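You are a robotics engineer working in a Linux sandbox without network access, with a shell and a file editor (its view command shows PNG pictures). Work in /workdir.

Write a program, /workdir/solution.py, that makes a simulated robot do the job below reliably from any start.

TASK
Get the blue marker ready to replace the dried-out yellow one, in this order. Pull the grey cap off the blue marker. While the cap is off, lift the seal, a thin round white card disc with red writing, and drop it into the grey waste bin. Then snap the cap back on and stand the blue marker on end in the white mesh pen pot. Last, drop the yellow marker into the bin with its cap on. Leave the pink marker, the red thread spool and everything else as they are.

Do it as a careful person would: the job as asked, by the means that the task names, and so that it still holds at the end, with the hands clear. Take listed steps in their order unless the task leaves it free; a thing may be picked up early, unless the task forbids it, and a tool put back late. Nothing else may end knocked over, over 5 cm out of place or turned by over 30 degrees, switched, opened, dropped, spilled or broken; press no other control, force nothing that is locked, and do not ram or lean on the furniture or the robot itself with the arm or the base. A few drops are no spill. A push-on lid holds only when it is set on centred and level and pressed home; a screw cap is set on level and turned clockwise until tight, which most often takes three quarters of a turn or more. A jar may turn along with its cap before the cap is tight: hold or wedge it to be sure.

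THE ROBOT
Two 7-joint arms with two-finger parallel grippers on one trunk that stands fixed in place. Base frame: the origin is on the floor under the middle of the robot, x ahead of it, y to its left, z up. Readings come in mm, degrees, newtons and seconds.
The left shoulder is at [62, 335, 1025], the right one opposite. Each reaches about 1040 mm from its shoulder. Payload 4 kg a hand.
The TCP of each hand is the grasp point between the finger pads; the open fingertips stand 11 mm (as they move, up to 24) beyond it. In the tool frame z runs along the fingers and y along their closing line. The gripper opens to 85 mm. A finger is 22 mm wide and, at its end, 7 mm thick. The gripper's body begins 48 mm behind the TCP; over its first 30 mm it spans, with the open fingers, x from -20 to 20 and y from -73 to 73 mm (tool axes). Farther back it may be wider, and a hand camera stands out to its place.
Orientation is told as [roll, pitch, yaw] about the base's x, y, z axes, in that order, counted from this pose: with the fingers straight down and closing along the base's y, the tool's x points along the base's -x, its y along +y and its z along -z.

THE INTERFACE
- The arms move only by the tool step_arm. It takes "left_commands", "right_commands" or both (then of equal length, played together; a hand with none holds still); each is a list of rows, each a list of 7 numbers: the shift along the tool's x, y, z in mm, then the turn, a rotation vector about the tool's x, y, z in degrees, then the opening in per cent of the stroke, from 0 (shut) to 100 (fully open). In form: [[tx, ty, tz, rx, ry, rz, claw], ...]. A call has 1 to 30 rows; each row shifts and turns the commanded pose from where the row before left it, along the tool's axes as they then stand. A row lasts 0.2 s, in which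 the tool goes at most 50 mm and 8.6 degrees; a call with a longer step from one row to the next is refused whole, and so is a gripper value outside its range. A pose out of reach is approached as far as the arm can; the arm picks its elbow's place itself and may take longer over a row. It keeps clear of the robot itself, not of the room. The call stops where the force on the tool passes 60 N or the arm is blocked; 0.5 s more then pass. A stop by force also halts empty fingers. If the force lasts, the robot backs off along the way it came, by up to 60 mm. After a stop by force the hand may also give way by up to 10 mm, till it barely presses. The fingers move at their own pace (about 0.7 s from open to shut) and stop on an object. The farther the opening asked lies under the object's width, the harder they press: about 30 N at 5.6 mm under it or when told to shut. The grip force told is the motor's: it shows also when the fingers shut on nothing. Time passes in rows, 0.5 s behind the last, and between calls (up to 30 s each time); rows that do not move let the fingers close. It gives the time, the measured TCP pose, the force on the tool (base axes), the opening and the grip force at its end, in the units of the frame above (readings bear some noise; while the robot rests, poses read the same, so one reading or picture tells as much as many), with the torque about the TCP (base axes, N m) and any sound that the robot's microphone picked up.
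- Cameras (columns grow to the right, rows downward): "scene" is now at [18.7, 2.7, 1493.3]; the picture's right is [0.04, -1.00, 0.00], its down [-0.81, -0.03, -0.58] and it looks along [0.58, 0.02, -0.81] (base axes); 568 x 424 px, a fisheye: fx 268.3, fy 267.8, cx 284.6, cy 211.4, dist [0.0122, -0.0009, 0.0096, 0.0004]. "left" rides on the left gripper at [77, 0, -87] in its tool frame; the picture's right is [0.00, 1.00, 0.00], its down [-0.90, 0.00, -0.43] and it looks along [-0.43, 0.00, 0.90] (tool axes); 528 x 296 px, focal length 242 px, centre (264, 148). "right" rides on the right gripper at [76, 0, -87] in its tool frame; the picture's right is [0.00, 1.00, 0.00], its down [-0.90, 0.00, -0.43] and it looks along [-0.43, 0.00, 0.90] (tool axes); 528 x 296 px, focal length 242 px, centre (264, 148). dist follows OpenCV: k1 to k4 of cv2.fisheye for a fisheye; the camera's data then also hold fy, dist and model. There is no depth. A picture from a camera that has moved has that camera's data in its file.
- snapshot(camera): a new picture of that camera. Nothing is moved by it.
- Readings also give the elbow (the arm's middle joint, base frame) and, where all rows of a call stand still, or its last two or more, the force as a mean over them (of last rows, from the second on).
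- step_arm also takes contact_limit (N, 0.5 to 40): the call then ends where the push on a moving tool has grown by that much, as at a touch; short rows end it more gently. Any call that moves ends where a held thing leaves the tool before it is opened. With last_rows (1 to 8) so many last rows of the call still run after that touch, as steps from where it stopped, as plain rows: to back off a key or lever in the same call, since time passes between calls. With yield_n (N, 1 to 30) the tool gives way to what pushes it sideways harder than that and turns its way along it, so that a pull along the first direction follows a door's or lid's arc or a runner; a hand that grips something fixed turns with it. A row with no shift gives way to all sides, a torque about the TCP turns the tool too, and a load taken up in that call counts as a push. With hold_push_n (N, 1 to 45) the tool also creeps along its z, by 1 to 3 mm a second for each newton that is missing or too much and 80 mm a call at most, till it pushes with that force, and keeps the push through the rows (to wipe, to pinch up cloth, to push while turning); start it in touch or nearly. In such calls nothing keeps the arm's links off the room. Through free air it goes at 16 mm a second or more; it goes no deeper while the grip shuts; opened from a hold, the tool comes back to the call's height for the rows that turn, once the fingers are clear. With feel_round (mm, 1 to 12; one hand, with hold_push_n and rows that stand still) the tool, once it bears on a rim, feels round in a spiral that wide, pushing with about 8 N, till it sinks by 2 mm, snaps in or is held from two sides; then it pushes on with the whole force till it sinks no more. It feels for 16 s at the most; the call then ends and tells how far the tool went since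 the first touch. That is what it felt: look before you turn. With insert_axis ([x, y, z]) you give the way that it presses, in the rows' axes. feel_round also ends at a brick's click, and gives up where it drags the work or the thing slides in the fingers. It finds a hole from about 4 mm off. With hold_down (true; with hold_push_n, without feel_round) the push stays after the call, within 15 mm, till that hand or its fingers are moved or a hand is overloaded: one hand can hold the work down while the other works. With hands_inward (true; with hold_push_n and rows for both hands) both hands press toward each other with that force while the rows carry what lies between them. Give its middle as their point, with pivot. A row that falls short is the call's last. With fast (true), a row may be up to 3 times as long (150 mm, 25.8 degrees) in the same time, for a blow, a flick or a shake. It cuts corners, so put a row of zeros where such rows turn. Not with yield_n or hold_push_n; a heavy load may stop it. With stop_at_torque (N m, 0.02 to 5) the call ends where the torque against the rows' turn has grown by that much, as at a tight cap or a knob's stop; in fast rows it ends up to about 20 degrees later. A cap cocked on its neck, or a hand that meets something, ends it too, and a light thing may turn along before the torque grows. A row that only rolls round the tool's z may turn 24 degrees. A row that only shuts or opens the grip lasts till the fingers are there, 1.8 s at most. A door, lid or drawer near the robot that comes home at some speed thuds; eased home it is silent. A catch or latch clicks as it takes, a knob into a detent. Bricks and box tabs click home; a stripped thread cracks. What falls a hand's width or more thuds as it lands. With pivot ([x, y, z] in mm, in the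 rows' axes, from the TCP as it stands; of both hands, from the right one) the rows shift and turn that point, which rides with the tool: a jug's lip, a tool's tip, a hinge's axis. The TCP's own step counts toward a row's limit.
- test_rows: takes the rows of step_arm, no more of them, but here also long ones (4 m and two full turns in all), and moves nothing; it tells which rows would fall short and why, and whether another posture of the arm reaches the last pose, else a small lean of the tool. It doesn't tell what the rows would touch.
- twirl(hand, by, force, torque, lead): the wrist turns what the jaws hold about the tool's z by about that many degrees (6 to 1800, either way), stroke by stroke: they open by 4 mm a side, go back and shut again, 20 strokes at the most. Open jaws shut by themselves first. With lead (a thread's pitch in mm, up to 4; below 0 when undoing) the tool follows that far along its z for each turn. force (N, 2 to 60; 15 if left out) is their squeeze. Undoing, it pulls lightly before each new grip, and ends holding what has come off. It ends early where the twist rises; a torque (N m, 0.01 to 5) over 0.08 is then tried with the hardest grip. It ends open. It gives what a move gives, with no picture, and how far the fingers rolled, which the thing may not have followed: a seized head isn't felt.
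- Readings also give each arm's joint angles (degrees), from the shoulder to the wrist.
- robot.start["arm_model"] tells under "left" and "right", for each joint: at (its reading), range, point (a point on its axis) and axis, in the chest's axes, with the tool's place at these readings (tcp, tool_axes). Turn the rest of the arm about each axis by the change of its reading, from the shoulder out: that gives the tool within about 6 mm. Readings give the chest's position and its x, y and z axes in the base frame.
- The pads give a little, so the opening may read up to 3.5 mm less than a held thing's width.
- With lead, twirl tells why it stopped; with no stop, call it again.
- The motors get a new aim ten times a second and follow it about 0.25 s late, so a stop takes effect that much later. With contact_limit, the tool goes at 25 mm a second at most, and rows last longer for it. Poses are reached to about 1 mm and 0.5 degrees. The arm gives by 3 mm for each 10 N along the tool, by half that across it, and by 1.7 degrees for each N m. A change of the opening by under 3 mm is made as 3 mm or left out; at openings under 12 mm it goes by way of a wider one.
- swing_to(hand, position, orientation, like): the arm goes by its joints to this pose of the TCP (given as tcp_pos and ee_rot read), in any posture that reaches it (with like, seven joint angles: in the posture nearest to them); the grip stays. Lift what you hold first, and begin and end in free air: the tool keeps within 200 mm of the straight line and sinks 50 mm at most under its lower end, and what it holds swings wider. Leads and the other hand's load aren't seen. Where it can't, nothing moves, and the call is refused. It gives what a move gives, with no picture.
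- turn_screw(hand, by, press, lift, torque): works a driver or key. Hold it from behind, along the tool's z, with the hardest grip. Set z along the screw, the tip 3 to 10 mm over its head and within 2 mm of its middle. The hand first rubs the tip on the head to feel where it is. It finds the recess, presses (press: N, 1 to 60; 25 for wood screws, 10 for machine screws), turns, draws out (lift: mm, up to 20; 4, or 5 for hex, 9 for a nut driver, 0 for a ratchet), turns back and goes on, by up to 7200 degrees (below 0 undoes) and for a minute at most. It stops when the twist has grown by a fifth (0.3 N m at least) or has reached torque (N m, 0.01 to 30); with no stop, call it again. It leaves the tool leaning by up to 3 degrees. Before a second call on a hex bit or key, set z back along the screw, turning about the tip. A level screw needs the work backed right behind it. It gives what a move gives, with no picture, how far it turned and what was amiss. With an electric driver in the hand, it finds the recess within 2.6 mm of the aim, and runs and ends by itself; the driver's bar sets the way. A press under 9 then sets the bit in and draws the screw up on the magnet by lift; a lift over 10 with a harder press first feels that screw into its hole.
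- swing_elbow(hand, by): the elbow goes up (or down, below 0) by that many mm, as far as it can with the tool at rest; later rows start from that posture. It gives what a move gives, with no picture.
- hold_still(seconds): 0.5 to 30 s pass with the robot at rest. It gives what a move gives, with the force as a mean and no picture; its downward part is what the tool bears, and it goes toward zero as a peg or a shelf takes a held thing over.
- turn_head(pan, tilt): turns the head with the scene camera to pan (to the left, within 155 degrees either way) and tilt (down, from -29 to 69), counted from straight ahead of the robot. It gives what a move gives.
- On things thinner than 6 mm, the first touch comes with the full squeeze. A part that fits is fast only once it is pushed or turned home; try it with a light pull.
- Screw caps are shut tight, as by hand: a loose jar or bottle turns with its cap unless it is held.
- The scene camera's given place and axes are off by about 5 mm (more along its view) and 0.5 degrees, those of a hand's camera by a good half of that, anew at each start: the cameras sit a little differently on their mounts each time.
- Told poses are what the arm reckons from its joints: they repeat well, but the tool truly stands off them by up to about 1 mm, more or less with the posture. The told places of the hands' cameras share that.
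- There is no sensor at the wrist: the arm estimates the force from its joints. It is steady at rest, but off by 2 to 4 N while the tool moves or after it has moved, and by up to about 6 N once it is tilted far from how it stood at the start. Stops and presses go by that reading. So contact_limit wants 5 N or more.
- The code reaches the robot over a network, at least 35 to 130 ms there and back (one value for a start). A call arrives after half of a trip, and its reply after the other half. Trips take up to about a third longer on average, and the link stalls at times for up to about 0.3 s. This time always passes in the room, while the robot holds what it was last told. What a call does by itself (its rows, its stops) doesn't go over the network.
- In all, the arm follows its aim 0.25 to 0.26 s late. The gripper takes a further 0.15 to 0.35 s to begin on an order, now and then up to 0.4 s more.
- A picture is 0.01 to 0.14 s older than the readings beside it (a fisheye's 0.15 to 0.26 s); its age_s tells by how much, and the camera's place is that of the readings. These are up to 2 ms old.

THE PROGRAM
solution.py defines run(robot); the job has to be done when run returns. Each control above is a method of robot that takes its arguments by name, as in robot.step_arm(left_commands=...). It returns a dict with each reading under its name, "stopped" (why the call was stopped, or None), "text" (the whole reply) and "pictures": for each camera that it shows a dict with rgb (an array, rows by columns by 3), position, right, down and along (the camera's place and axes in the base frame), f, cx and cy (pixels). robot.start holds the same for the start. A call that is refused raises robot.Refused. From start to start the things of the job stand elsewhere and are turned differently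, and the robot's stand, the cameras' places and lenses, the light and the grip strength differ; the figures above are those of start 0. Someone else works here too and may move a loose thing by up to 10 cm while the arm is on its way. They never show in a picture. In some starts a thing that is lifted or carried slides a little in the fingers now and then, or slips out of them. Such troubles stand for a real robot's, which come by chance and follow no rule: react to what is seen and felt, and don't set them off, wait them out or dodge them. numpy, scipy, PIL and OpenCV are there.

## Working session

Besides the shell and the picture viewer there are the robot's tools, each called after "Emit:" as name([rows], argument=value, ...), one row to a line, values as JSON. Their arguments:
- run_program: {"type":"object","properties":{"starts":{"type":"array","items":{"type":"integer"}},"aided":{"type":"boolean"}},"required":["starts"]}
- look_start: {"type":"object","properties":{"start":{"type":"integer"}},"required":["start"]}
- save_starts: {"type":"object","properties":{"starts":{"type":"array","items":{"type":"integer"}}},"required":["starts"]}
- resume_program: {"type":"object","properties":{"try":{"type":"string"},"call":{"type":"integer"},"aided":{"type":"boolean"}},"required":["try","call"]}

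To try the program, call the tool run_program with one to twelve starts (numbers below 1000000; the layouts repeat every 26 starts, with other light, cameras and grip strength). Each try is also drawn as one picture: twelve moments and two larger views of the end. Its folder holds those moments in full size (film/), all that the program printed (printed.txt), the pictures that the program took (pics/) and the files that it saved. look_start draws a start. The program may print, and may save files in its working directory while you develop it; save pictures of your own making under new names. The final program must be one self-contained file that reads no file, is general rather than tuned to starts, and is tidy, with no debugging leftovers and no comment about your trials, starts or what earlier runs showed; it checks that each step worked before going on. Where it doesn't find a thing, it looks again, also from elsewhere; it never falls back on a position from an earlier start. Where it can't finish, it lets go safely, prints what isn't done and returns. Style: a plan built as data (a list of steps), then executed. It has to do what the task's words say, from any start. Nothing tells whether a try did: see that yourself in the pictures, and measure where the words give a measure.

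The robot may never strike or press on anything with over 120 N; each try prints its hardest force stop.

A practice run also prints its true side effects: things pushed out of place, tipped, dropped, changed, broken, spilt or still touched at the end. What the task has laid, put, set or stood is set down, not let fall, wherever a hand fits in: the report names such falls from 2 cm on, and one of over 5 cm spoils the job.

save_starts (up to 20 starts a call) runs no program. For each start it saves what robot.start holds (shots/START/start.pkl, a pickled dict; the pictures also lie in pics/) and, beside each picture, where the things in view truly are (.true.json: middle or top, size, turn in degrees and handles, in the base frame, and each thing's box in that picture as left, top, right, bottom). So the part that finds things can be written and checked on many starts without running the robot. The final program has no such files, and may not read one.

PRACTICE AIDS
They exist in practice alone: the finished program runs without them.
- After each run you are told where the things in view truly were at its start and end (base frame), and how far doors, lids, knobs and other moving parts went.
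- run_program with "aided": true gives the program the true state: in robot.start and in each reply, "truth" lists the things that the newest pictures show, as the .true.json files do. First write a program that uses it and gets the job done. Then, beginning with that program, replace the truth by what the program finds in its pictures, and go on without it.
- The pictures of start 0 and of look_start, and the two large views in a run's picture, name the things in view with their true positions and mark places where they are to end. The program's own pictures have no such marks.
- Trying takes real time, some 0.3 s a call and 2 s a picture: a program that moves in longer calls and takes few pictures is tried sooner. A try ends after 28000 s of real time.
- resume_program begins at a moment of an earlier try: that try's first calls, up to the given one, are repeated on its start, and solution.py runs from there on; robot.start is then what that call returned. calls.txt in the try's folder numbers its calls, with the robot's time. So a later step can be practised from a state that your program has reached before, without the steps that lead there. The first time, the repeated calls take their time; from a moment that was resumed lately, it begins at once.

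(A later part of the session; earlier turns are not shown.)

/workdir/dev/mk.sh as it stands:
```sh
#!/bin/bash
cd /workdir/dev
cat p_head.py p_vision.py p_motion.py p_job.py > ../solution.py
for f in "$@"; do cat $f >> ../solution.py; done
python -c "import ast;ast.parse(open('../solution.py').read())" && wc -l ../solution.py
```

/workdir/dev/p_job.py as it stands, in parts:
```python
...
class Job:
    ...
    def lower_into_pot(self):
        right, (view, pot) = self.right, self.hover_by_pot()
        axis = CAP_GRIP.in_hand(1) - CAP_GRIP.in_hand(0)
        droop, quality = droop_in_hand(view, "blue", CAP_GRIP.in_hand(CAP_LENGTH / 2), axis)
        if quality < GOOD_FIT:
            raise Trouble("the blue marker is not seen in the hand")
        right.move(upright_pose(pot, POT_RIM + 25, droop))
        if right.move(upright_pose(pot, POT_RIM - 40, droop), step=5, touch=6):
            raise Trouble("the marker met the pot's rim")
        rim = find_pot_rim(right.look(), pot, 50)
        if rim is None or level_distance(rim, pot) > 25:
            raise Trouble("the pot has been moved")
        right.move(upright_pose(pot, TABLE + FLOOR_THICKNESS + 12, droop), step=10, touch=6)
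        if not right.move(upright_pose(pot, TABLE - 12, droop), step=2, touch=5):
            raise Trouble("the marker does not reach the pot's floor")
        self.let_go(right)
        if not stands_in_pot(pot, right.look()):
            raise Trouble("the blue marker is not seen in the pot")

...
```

View /tmp/m.png

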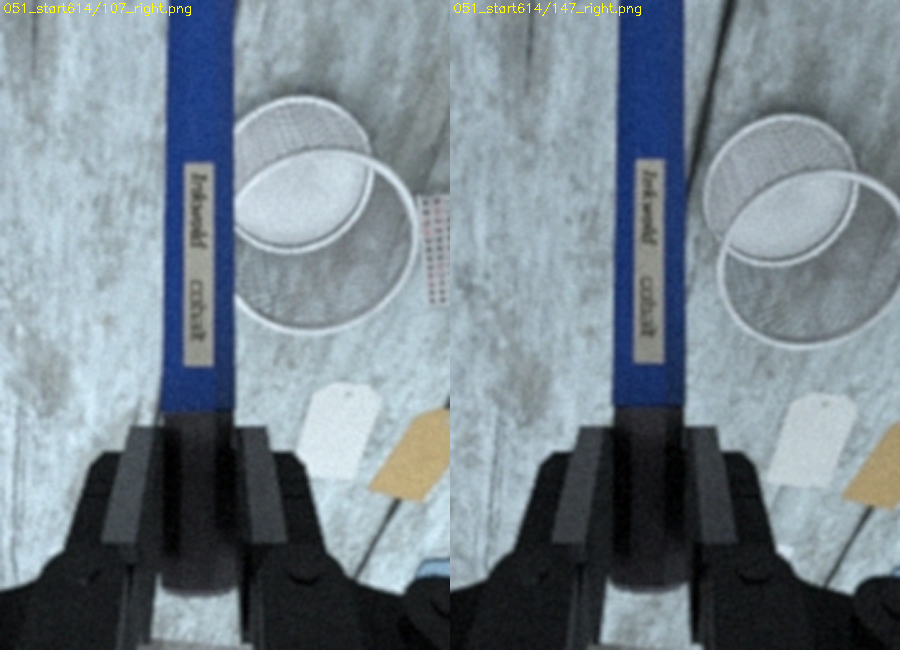

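```bash
cd /workdir/runs; sed -n 116,140p 051_start614/calls.txt | tr '\n' ';'; echo; grep -h "lower_into_pot" 035_start16*/log.txt | cut -c1-200 | head -24
```

```text
116 132.5 s test_rows;117 135.0 s step_arm;118 135.0 s snapshot;119 136.2 s step_arm;120 136.3 s snapshot;121 137.5 s step_arm;122 138.9 s step_arm;123 140.0 s step_arm;124 140.1 s test_rows;125 142.4 s step_arm;126 142.4 s snapshot;127 144.3 s step_arm;128 147.4 s step_arm;129 147.5 s snapshot;130 149.7 s step_arm;131 152.1 s step_arm;132 153.4 s step_arm;133 154.8 s step_arm;134 156.1 s step_arm;135 156.2 s snapshot;136 156.3 s test_rows;137 158.9 s step_arm;138 159.9 s swing_to;139 160.0 s snapshot;140 160.2 s test_rows;
99 snap right sight<hover_by_pot<lower_into_pot marker[653, -545, 962]/88.0/45 marker cap[651, -586, 1002]/88.0/45
100 r lower_into_pot<stand_in_pot 109.0 [ 590.9 -531.5 1010.2] F [-1.4, 0.8, -1.2] w 15.2 q [28 45 42 81 30 64 77]
101 r lower_into_pot<stand_in_pot 112.2 [ 591.1 -530.7  945.2] F [-1.1, 1.4, 0.4] w 15.2 q [28 51 42 85 29 57 72]
102 snap right lower_into_pot<stand_in_pot marker[591, -550, 883]/88.0/0 marker cap[591, -550, 941]/88.0/0
103 r lower_into_pot<stand_in_pot 114.7 [ 590.7 -530.6  903. ] F [-0.9, 1.8, -0.2] w 15.2 q [28 55 41 86 29 54 69]
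104 r lower_into_pot<stand_in_pot 117.3 [ 591.1 -531.2  890.9] F [0.6, 1.5, 0.3] w 15.2 q [28 56 40 86 29 53 68] stopped in row 10 (right hand): the force on the tool changed by as much as was asked; 
105 r open<let_go<lower_into_pot 118.5 [ 591.1 -531.2  890.9] F [0.6, 1.3, -1.1] w 38.0 q [28 56 40 86 29 53 68]
106 r let_go<lower_into_pot<stand_in_pot 119.9 [ 593.3 -473.6  930.2] F [-0.3, 1.6, -1.5] w 37.5 q [33 52 39 83 28 62 68]
107 r open<let_go<lower_into_pot 121.5 [ 593.3 -473.4  930.2] F [0.0, 1.6, -1.4] w 85.2 q [33 52 39 83 28 62 68]
108 snap right lower_into_pot<stand_in_pot marker[591, -550, 829]/88.0/0 marker cap[591, -550, 886]/88.0/0
97 snap right sight<hover_by_pot<lower_into_pot marker[647, -396, 959]/101.0/45 marker cap[655, -436, 999]/101.0/45
98 r lower_into_pot<stand_in_pot 107.1 [ 718.1 -421.  1008.6] F [0.0, -0.9, 0.9] w 15.2 q [29 55 36 58 29 71 84]
99 r lower_into_pot<stand_in_pot 111.1 [ 718.1 -421.8  945.3] F [-0.7, 0.6, 0.7] w 15.2 q [30 59 35 62 29 66 79]
100 snap right lower_into_pot<stand_in_pot marker[722, -442, 883]/101.0/1 marker cap[722, -441, 940]/101.0/1
101 r lower_into_pot<stand_in_pot 113.5 [ 718.3 -420.9  903.6] F [-1.2, -0.1, 1.1] w 15.2 q [30 62 36 64 28 62 76]
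102 r lower_into_pot<stand_in_pot 115.9 [ 718.2 -421.1  891.7] F [-0.2, -0.6, 2.2] w 15.2 q [30 63 36 64 28 62 75] stopped in row 9 (right hand): the force on the tool changed by as much as was asked;
103 r open<let_go<lower_into_pot 117.3 [ 718.2 -421.1  891.6] F [-0.2, -0.5, 1.2] w 37.5 q [30 63 36 64 28 62 75]
104 r let_go<lower_into_pot<stand_in_pot 118.7 [ 706.6 -364.3  930.9] F [-0.4, -0.8, 0.7] w 37.5 q [35 61 35 61 27 70 76]
105 r open<let_go<lower_into_pot 120.3 [ 706.9 -363.9  930.8] F [-1.2, -0.2, 1.0] w 85.2 q [35 61 35 61 27 70 76]
106 snap right lower_into_pot<stand_in_pot marker[722, -442, 829]/101.0/0 marker cap[722, -442, 886]/101.0/0
93 snap right sight<hover_by_pot<lower_into_pot marker[697, -372, 960]/104.0/45 marker cap[707, -412, 1000]/104.0/45
94 r lower_into_pot<stand_in_pot 97.4 [ 633.4 -376.5 1010.5] F [1.5, -1.1, -1.4] w 15.1 q [42 44 38 80 33 65 76]
95 r lower_into_pot<stand_in_pot 100.5 [ 633.9 -377.4  945. ] F [-0.7, -0.4, 0.4] w 15.1 q [42 50 38 83 32 59 71]
96 snap right lower_into_pot<stand_in_pot marker[638, -395, 881]/104.0/0 marker cap[638, -395, 939]/104.0/0
```

```bash
cd /workdir/dev; sed -i "s/the marker met the pot's rim/the marker meets resistance on its way into the pot/" p_job.py; ./mk.sh; awk 'length>120' ../solution.py; cp p_*.py ../solution.py bak9/; md5sum ../solution.py
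```

```text
1398 ../solution.py
a4d482cf1a50dca05778231faa0eedf0  ../solution.py
```

Emit:
run_program(starts=[702,703,704,705,706,707,708,709,710,711,712,713], aided=false)

```text
start 702: the program ran to its end; ended at 145 s after 132 calls; force stops 0; side effects: none; picture: runs/052_start702/film.png
truly, at the start (base frame, mm): marker middle [650.0, -152.0, 768.0], turned -90.0 degrees; round greeting topper middle [650.0, -10.0, 803.0], turned -90.0 degrees; pen pot top [545.0, -432.0, 764.0], turned -119.0 degrees; marker middle [630.0, 88.0, 768.0], turned -90.0 degrees
truly, at the end (base frame, mm): marker middle [548.0, -433.0, 829.0], turned 99.0 degrees; round greeting topper middle [601.0, 324.0, 764.0], turned -104.0 degrees; bin top [610.0, 300.0, 764.0], turned -90.0 degrees; pen pot top [545.0, -432.0, 764.0], turned -119.0 degrees; marker middle [621.0, 311.0, 772.0], turned -3.0 degrees; marker cap middle [548.0, -433.0, 886.0], turned 99.0 degrees; waste bin middle [610.0, 300.0, 895.0], turned -90.0 degrees; pen pot middle [545.0, -432.0, 809.0], turned -119.0 degrees
truly, parts that move: gift box lip turns from 0 (shut) to 36 (open) degrees: -0 at the start, -0 to -0 on the way, -0 at the end; tapered flap turns from 90 (shut) to -2 (open) degrees: -2 at the start, -2 to -2 on the way, -2 at the end; gift box side turns from 0 (shut) to 10 (open) degrees: 0 at the start, 0 to 0 on the way, 0 at the end; square flap turns from 90 (shut) to 6 (open) degrees: 6 at the start, 6 to 6 on the way, 6 at the end; rhinestone pack end turns from -30 (shut) to 30 (open) degrees: 16.5 at the start, 16.5 to 16.5 on the way, 16.5 at the end; gift box lip turns from 0 (shut) to 36 (open) degrees: -0 at the start, -0 to -0 on the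 way, -0 at the end; gift box lip turns from 0 (shut) to 36 (open) degrees: -0 at the start, -0 to -0 on the way, -0 at the end; card blank front turns from 0 (shut) to 150 (open) degrees: 30 at the start, 30 to 30 on the way, 30 at the end
The job is done.

start 703: the program ran to its end; ended at 145 s after 131 calls; force stops 0; side effects: none; picture: runs/052_start703/film.png
truly, at the start (base frame, mm): marker middle [550.0, -152.0, 768.0], turned -90.0 degrees; round greeting topper middle [550.0, -10.0, 803.0], turned -90.0 degrees; pen pot top [421.0, -492.0, 764.0], turned 15.0 degrees; marker middle [530.0, 88.0, 768.0], turned -90.0 degrees; waste bin middle [489.0, 364.0, 895.0], turned 178.0 degrees
truly, at the end (base frame, mm): marker middle [423.0, -494.0, 829.0], turned 86.0 degrees; round greeting topper middle [494.0, 390.0, 764.0], turned -100.0 degrees; bin top [489.0, 364.0, 764.0], turned 178.0 degrees; pen pot top [421.0, -492.0, 764.0], turned 15.0 degrees; marker middle [496.0, 362.0, 772.0], turned -82.0 degrees; marker cap middle [423.0, -494.0, 886.0], turned 86.0 degrees; waste bin middle [489.0, 364.0, 895.0], turned 178.0 degrees; pen pot middle [421.0, -492.0, 809.0], turned 15.0 degrees; marker cap middle [501.0, 304.0, 772.0], turned -83.0 degrees
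truly, parts that move: gift box lip turns from 0 (shut) to 36 (open) degrees: -0 at the start, -0 to -0 on the way, -0 at the end; tapered flap turns from 90 (shut) to -2 (open) degrees: -2 at the start, -2 to -2 on the way, -2 at the end; gift box side turns from 0 (shut) to 10 (open) degrees: 0 at the start, 0 to 0 on the way, 0 at the end; square flap turns from 90 (shut) to 6 (open) degrees: 6 at the start, 6 to 6 on the way, 6 at the end; rhinestone pack end turns from -30 (shut) to 30 (open) degrees: 16.5 at the start, 16.5 to 16.5 on the way, 16.5 at the end; gift box lip turns from 0 (shut) to 36 (open) degrees: -0 at the start, -0 to -0 on the way, -0 at the end; gift box lip turns from 0 (shut) to 36 (open) degrees: -0 at the start, -0 to -0 on the way, -0 at the end; card blank front turns from 0 (shut) to 150 (open) degrees: 30 at the start, 30 to 30 on the way, 30 at the end
The job is done.

start 704: the program ran to its end; ended at 169 s after 148 calls; force stops 0; side effects: none; picture: runs/052_start704/film.png
truly, at the start (base frame, mm): marker middle [550.0, -102.0, 768.0], turned -90.0 degrees; round greeting topper middle [550.0, 40.0, 803.0], turned -90.0 degrees; pen pot top [620.0, -282.0, 764.0], turned 6.0 degrees; marker middle [530.0, 138.0, 768.0], turned -90.0 degrees
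truly, at the end (base frame, mm): marker middle [620.0, -282.0, 829.0], turned 115.0 degrees; round greeting topper middle [504.0, 467.0, 764.0], turned -89.0 degrees; bin top [519.0, 449.0, 764.0], turned -174.0 degrees; marker middle [540.0, 454.0, 772.0], turned 7.0 degrees; marker cap middle [620.0, -282.0, 886.0], turned 116.0 degrees; waste bin middle [519.0, 449.0, 895.0], turned -174.0 degrees; pen pot middle [620.0, -282.0, 809.0], turned 6.0 degrees
truly, parts that move: gift box lip turns from 0 (shut) to 36 (open) degrees: -0 at the start, -0 to -0 on the way, -0 at the end; tapered flap turns from 90 (shut) to -2 (open) degrees: -2 at the start, -2 to -2 on the way, -2 at the end; gift box side turns from 0 (shut) to 10 (open) degrees: 0 at the start, 0 to 0 on the way, 0 at the end; square flap turns from 90 (shut) to 6 (open) degrees: 6 at the start, 6 to 6 on the way, 6 at the end; rhinestone pack end turns from -30 (shut) to 30 (open) degrees: 16.5 at the start, 16.5 to 16.5 on the way, 16.5 at the end; gift box lip turns from 0 (shut) to 36 (open) degrees: -0 at the start, -0 to -0 on the way, -0 at the end; gift box lip turns from 0 (shut) to 36 (open) degrees: -0 at the start, -0 to -0 on the way, -0 at the end; card blank front turns from 0 (shut) to 150 (open) degrees: 30 at the start, 30 to 30 on the way, 30 at the end
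The job is done.

start 705: the program ran to its end; ended at 202 s after 152 calls; force stops 0; side effects: none; picture: runs/052_start705/film.png
truly, at the start (base frame, mm): marker middle [600.0, -152.0, 768.0], turned -90.0 degrees; round greeting topper middle [600.0, -10.0, 803.0], turned -90.0 degrees; pen pot top [683.0, -312.0, 764.0], turned 104.0 degrees; marker middle [580.0, 88.0, 768.0], turned -90.0 degrees
truly, at the end (base frame, mm): marker middle [682.0, -311.0, 829.0], turned 112.0 degrees; round greeting topper middle [528.0, 408.0, 764.0], turned -77.0 degrees; bin top [525.0, 383.0, 764.0], turned 86.0 degrees; pen pot top [683.0, -312.0, 764.0], turned 104.0 degrees; marker middle [579.0, 393.0, 772.0], turned 6.0 degrees; waste bin middle [525.0, 383.0, 895.0], turned 86.0 degrees; marker cap middle [682.0, -311.0, 886.0], turned 113.0 degrees; pen pot middle [683.0, -312.0, 809.0], turned 104.0 degrees
truly, parts that move: gift box lip turns from 0 (shut) to 36 (open) degrees: -0 at the start, -0 to -0 on the way, -0 at the end; tapered flap turns from 90 (shut) to -2 (open) degrees: -2 at the start, -2 to -2 on the way, -2 at the end; square flap turns from 90 (shut) to 6 (open) degrees: 6 at the start, 6 to 6 on the way, 6 at the end; gift box side turns from 0 (shut) to 10 (open) degrees: 0 at the start, 0 to 0 on the way, 0 at the end; gift box lip turns from 0 (shut) to 36 (open) degrees: -0 at the start, -0 to -0 on the way, -0 at the end; rhinestone pack end turns from -30 (shut) to 30 (open) degrees: 16.5 at the start, 16.5 to 16.5 on the way, 16.5 at the end; card blank front turns from 0 (shut) to 150 (open) degrees: 30 at the start, 30 to 30 on the way, 30 at the end
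The job is done.

start 706: the program ran to its end; ended at 144 s after 127 calls; force stops 0; side effects: none; picture: runs/052_start706/film.png
truly, at the start (base frame, mm): marker middle [650.0, -202.0, 768.0], turned -90.0 degrees; round greeting topper middle [650.0, -60.0, 803.0], turned -90.0 degrees; pen pot top [505.0, -462.0, 764.0], turned -9.0 degrees; marker middle [630.0, 38.0, 768.0], turned -90.0 degrees; waste bin middle [567.0, 264.0, 895.0], turned 92.0 degrees
truly, at the end (base frame, mm): marker middle [507.0, -464.0, 829.0], turned 94.0 degrees; round greeting topper middle [556.0, 282.0, 764.0], turned -111.0 degrees; bin top [567.0, 264.0, 764.0], turned 92.0 degrees; pen pot top [505.0, -462.0, 764.0], turned -9.0 degrees; marker middle [600.0, 266.0, 772.0], turned 120.0 degrees; marker cap middle [507.0, -464.0, 886.0], turned 94.0 degrees; waste bin middle [567.0, 264.0, 895.0], turned 92.0 degrees; pen pot middle [505.0, -462.0, 809.0], turned -9.0 degrees
truly, parts that move: gift box lip turns from 0 (shut) to 36 (open) degrees: -0 at the start, -0 to -0 on the way, -0 at the end; tapered flap turns from 90 (shut) to -2 (open) degrees: -2 at the start, -2 to -2 on the way, -2 at the end; gift box side turns from 0 (shut) to 10 (open) degrees: 0 at the start, 0 to 0 on the way, 0 at the end; square flap turns from 90 (shut) to 6 (open) degrees: 6 at the start, 6 to 6 on the way, 6 at the end; rhinestone pack end turns from -30 (shut) to 30 (open) degrees: 16.5 at the start, 16.5 to 16.5 on the way, 16.5 at the end; gift box lip turns from 0 (shut) to 36 (open) degrees: -0 at the start, -0 to -0 on the way, -0 at the end; gift box lip turns from 0 (shut) to 36 (open) degrees: -0 at the start, -0 to -0 on the way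, -0 at the end; card blank front turns from 0 (shut) to 150 (open) degrees: 30 at the start, 30 to 30 on the way, 30 at the end
The job is done.

start 707: the program ran to its end; ended at 152 s after 125 calls; force stops 0; side effects: none; picture: runs/052_start707/film.png
truly, at the start (base frame, mm): marker middle [550.0, -152.0, 768.0], turned -90.0 degrees; round greeting topper middle [550.0, -10.0, 803.0], turned -90.0 degrees; pen pot top [466.0, -568.0, 764.0], turned -17.0 degrees; marker middle [530.0, 88.0, 768.0], turned -90.0 degrees; waste bin middle [485.0, 383.0, 895.0], turned -107.0 degrees
truly, at the end (base frame, mm): marker middle [466.0, -571.0, 829.0], turned 80.0 degrees; round greeting topper middle [459.0, 401.0, 764.0], turned -96.0 degrees; bin top [485.0, 383.0, 764.0], turned -107.0 degrees; pen pot top [466.0, -568.0, 764.0], turned -17.0 degrees; marker middle [531.0, 394.0, 772.0], turned 7.0 degrees; marker cap middle [466.0, -571.0, 886.0], turned 80.0 degrees; waste bin middle [485.0, 383.0, 895.0], turned -107.0 degrees; pen pot middle [466.0, -568.0, 809.0], turned -17.0 degrees
truly, parts that move: gift box lip turns from 0 (shut) to 36 (open) degrees: -0 at the start, -0 to -0 on the way, -0 at the end; tapered flap turns from 90 (shut) to -2 (open) degrees: -2 at the start, -2 to -2 on the way, -2 at the end; gift box side turns from 0 (shut) to 10 (open) degrees: 0 at the start, 0 to 0 on the way, 0 at the end; square flap turns from 90 (shut) to 6 (open) degrees: 6 at the start, 6 to 6 on the way, 6 at the end; rhinestone pack end turns from -30 (shut) to 30 (open) degrees: 16.5 at the start, 16.5 to 16.5 on the way, 16.5 at the end; gift box lip turns from 0 (shut) to 36 (open) degrees: -0 at the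 start, -0 to -0 on the way, -0 at the end; card blank front turns from 0 (shut) to 150 (open) degrees: 30 at the start, 30 to 30 on the way, 30 at the end
The job is done.

start 708: the program ran to its end; ended at 155 s after 129 calls; force stops 0; side effects: none; picture: runs/052_start708/film.png
truly, at the start (base frame, mm): marker middle [650.0, -202.0, 768.0], turned -90.0 degrees; round greeting topper middle [650.0, -60.0, 803.0], turned -90.0 degrees; pen pot top [588.0, -550.0, 764.0], turned -170.0 degrees; marker middle [630.0, 38.0, 768.0], turned -90.0 degrees
truly, at the end (base frame, mm): marker middle [588.0, -550.0, 829.0], turned 87.0 degrees; round greeting topper middle [594.0, 307.0, 764.0], turned -113.0 degrees; bin top [602.0, 283.0, 764.0], turned 172.0 degrees; pen pot top [588.0, -550.0, 764.0], turned -170.0 degrees; marker middle [628.0, 279.0, 772.0], turned -7.0 degrees; marker cap middle [588.0, -550.0, 886.0], turned 88.0 degrees; waste bin middle [602.0, 283.0, 895.0], turned 172.0 degrees; pen pot middle [588.0, -550.0, 809.0], turned -170.0 degrees
truly, parts that move: gift box lip turns from 0 (shut) to 36 (open) degrees: -0 at the start, -0 to -0 on the way, -0 at the end; tapered flap turns from 90 (shut) to -2 (open) degrees: -2 at the start, -2 to -2 on the way, -2 at the end; gift box side turns from 0 (shut) to 10 (open) degrees: 0 at the start, 0 to 0 on the way, 0 at the end; square flap turns from 90 (shut) to 6 (open) degrees: 6 at the start, 6 to 6 on the way, 6 at the end; rhinestone pack end turns from -30 (shut) to 30 (open) degrees: 16.5 at the start, 16.5 to 16.5 on the way, 16.5 at the end; gift box lip turns from 0 (shut) to 36 (open) degrees: -0 at the start, -0 to -0 on the way, -0 at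 the end; gift box lip turns from 0 (shut) to 36 (open) degrees: -0 at the start, -0 to -0 on the way, -0 at the end; card blank front turns from 0 (shut) to 150 (open) degrees: 30 at the start, 30 to 30 on the way, 30 at the end
The job is done.

start 709: the program ran to its end; ended at 139 s after 129 calls; force stops 0; side effects: none; picture: runs/052_start709/film.png
truly, at the start (base frame, mm): marker middle [650.0, -202.0, 768.0], turned -90.0 degrees; round greeting topper middle [650.0, -60.0, 803.0], turned -90.0 degrees; pen pot top [721.0, -440.0, 764.0], turned 158.0 degrees; marker middle [630.0, 38.0, 768.0], turned -90.0 degrees
truly, at the end (base frame, mm): marker middle [720.0, -437.0, 829.0], turned 101.0 degrees; round greeting topper middle [595.0, 354.0, 764.0], turned -106.0 degrees; bin top [620.0, 330.0, 764.0], turned 175.0 degrees; pen pot top [721.0, -440.0, 764.0], turned 158.0 degrees; marker middle [661.0, 340.0, 772.0], turned 178.0 degrees; marker cap middle [720.0, -437.0, 886.0], turned 101.0 degrees; waste bin middle [620.0, 330.0, 895.0], turned 175.0 degrees; pen pot middle [721.0, -440.0, 809.0], turned 158.0 degrees
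truly, parts that move: gift box lip turns from 0 (shut) to 36 (open) degrees: -0 at the start, -0 to -0 on the way, -0 at the end; tapered flap turns from 90 (shut) to -2 (open) degrees: -2 at the start, -2 to -2 on the way, -2 at the end; gift box side turns from 0 (shut) to 10 (open) degrees: 0 at the start, 0 to 0 on the way, 0 at the end; square flap turns from 90 (shut) to 6 (open) degrees: 6 at the start, 6 to 6 on the way, 6 at the end; rhinestone pack end turns from -30 (shut) to 30 (open) degrees: 16.5 at the start, 16.5 to 16.5 on the way, 16.5 at the end; gift box lip turns from 0 (shut) to 36 (open) degrees: -0 at the start, -0 to -0 on the way, -0 at the end; gift box lip turns from 0 (shut) to 36 (open) degrees: -0 at the start, -0 to -0 on the way, -0 at the end
The job is done.

start 710: the program ran to its end; ended at 136 s after 130 calls; force stops 0; side effects: none; picture: runs/052_start710/film.png
truly, at the start (base frame, mm): marker middle [650.0, -102.0, 768.0], turned -90.0 degrees; round greeting topper middle [650.0, 40.0, 803.0], turned -90.0 degrees; pen pot top [638.0, -393.0, 764.0], turned -16.0 degrees; marker middle [630.0, 138.0, 768.0], turned -90.0 degrees
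truly, at the end (base frame, mm): marker middle [640.0, -389.0, 829.0], turned 105.0 degrees; round greeting topper middle [573.0, 372.0, 764.0], turned -106.0 degrees; bin top [617.0, 363.0, 764.0], turned -7.0 degrees; marker middle [611.0, 353.0, 772.0], turned 100.0 degrees; marker cap middle [640.0, -389.0, 886.0], turned 104.0 degrees; waste bin middle [617.0, 363.0, 895.0], turned -7.0 degrees; pen pot middle [638.0, -393.0, 809.0], turned -16.0 degrees
truly, parts that move: gift box lip turns from 0 (shut) to 36 (open) degrees: -0 at the start, -0 to -0 on the way, -0 at the end; tapered flap turns from 90 (shut) to -2 (open) degrees: -2 at the start, -2 to -2 on the way, -2 at the end; gift box side turns from 0 (shut) to 10 (open) degrees: 0 at the start, 0 to 0 on the way, 0 at the end; square flap turns from 90 (shut) to 6 (open) degrees: 6 at the start, 6 to 6 on the way, 6 at the end; rhinestone pack end turns from -30 (shut) to 30 (open) degrees: 16.5 at the start, 16.5 to 16.5 on the way, 16.5 at the end; gift box lip turns from 0 (shut) to 36 (open) degrees: -0 at the start, -0 to -0 on the way, -0 at the end; gift box lip turns from 0 (shut) to 36 (open) degrees: -0 at the start, -0 to -0 on the way, -0 at the end; card blank front turns from 0 (shut) to 150 (open) degrees: 30 at the start, 30 to 30 on the way, 30 at the end
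The job is done.

start 711: the program ran to its end; ended at 192 s after 148 calls; force stops 0; side effects: none; picture: runs/052_start711/film.png
truly, at the start (base frame, mm): marker middle [600.0, -202.0, 768.0], turned -90.0 degrees; round greeting topper middle [600.0, -60.0, 803.0], turned -90.0 degrees; pen pot top [618.0, -430.0, 764.0], turned -127.0 degrees; marker middle [580.0, 38.0, 768.0], turned -90.0 degrees; waste bin middle [526.0, 358.0, 895.0], turned 11.0 degrees
truly, at the end (base frame, mm): marker middle [617.0, -428.0, 829.0], turned 100.0 degrees; round greeting topper middle [531.0, 383.0, 764.0], turned -64.0 degrees; bin top [526.0, 358.0, 764.0], turned 11.0 degrees; pen pot top [618.0, -430.0, 764.0], turned -127.0 degrees; marker middle [547.0, 367.0, 772.0], turned 14.0 degrees; marker cap middle [617.0, -428.0, 886.0], turned 100.0 degrees; waste bin middle [526.0, 358.0, 895.0], turned 11.0 degrees; pen pot middle [618.0, -430.0, 809.0], turned -127.0 degrees
truly, parts that move: gift box lip turns from 0 (shut) to 36 (open) degrees: -0 at the start, -0 to -0 on the way, -0 at the end; tapered flap turns from 90 (shut) to -2 (open) degrees: -2 at the start, -2 to -2 on the way, -2 at the end; square flap turns from 90 (shut) to 6 (open) degrees: 6 at the start, 6 to 6 on the way, 6 at the end; gift box side turns from 0 (shut) to 10 (open) degrees: 0 at the start, 0 to 0 on the way, 0 at the end; gift box lip turns from 0 (shut) to 36 (open) degrees: -0 at the start, -0 to -0 on the way, -0 at the end; rhinestone pack end turns from -30 (shut) to 30 (open) degrees: 16.5 at the start, 16.5 to 16.5 on the way, 16.5 at the end; gift box lip turns from 0 (shut) to 36 (open) degrees: -0 at the start, -0 to -0 on the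 way, -0 at the end; card blank front turns from 0 (shut) to 150 (open) degrees: 30 at the start, 30 to 30 on the way, 30 at the end
The job is done.

start 712: the program ran to its end; ended at 178 s after 162 calls; force stops 0; side effects: none; picture: runs/052_start712/film.png
truly, at the start (base frame, mm): marker middle [600.0, -202.0, 768.0], turned -90.0 degrees; round greeting topper middle [600.0, -60.0, 803.0], turned -90.0 degrees; pen pot top [506.0, -520.0, 764.0], turned 114.0 degrees; marker middle [580.0, 38.0, 768.0], turned -90.0 degrees; waste bin middle [552.0, 284.0, 895.0], turned 90.0 degrees
truly, at the end (base frame, mm): marker middle [507.0, -521.0, 829.0], turned 43.0 degrees; round greeting topper middle [516.0, 305.0, 764.0], turned -120.0 degrees; bin top [552.0, 284.0, 764.0], turned 90.0 degrees; pen pot top [506.0, -520.0, 764.0], turned 114.0 degrees; marker middle [569.0, 290.0, 772.0], turned -17.0 degrees; marker cap middle [507.0, -521.0, 886.0], turned 43.0 degrees; waste bin middle [552.0, 284.0, 895.0], turned 90.0 degrees; pen pot middle [506.0, -520.0, 809.0], turned 114.0 degrees
truly, parts that move: gift box lip turns from 0 (shut) to 36 (open) degrees: -0 at the start, -0 to -0 on the way, -0 at the end; tapered flap turns from 90 (shut) to -2 (open) degrees: -2 at the start, -2 to -2 on the way, -2 at the end; gift box side turns from 0 (shut) to 10 (open) degrees: 0 at the start, 0 to 0 on the way, 0 at the end; square flap turns from 90 (shut) to 6 (open) degrees: 6 at the start, 6 to 6 on the way, 6 at the end; rhinestone pack end turns from -30 (shut) to 30 (open) degrees: 16.5 at the start, 16.5 to 16.5 on the way, 16.5 at the end; gift box lip turns from 0 (shut) to 36 (open) degrees: -0 at the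 start, -0 to -0 on the way, -0 at the end; gift box lip turns from 0 (shut) to 36 (open) degrees: -0 at the start, -0 to -0 on the way, -0 at the end; card blank front turns from 0 (shut) to 150 (open) degrees: 30 at the start, 30 to 30 on the way, 30 at the end
Could not stand the blue marker in the pen pot: stopped in row 5 (right hand): the held thing left the tool; the commanded pose is now the measured one.
The job is done.

start 713: the program ran to its end; ended at 193 s after 149 calls; force stops 0; side effects: none; picture: runs/052_start713/film.png
truly, at the start (base frame, mm): marker middle [550.0, -152.0, 768.0], turned -90.0 degrees; round greeting topper middle [550.0, -10.0, 803.0], turned -90.0 degrees; pen pot top [622.0, -380.0, 764.0], turned 112.0 degrees; marker middle [530.0, 88.0, 768.0], turned -90.0 degrees; waste bin middle [467.0, 322.0, 895.0], turned 173.0 degrees
truly, at the end (base frame, mm): marker middle [621.0, -382.0, 829.0], turned 106.0 degrees; round greeting topper middle [447.0, 345.0, 764.0], turned -105.0 degrees; bin top [467.0, 322.0, 764.0], turned 173.0 degrees; pen pot top [622.0, -380.0, 764.0], turned 112.0 degrees; marker middle [510.0, 305.0, 772.0], turned -37.0 degrees; marker cap middle [621.0, -382.0, 886.0], turned 106.0 degrees; waste bin middle [467.0, 322.0, 895.0], turned 173.0 degrees; pen pot middle [622.0, -380.0, 809.0], turned 112.0 degrees; marker cap middle [475.0, 260.0, 772.0], turned -37.0 degrees
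truly, parts that move: gift box lip turns from 0 (shut) to 36 (open) degrees: -0 at the start, -0 to -0 on the way, -0 at the end; tapered flap turns from 90 (shut) to -2 (open) degrees: -2 at the start, -2 to -2 on the way, -2 at the end; square flap turns from 90 (shut) to 6 (open) degrees: 6 at the start, 6 to 6 on the way, 6 at the end; gift box side turns from 0 (shut) to 10 (open) degrees: 0 at the start, 0 to 0 on the way, 0 at the end; gift box lip turns from 0 (shut) to 36 (open) degrees: -0 at the start, -0 to -0 on the way, -0 at the end; rhinestone pack end turns from -30 (shut) to 30 (open) degrees: 16.5 at the start, 16.5 to 16.5 on the way, 16.5 at the end; gift box lip turns from 0 (shut) to 36 (open) degrees: -0 at the start, -0 to -0 on the way, -0 at the end; card blank front turns from 0 (shut) to 150 (open) degrees: 30 at the start, 30 to 30 on the way, 30 at the end
The job is done.
```

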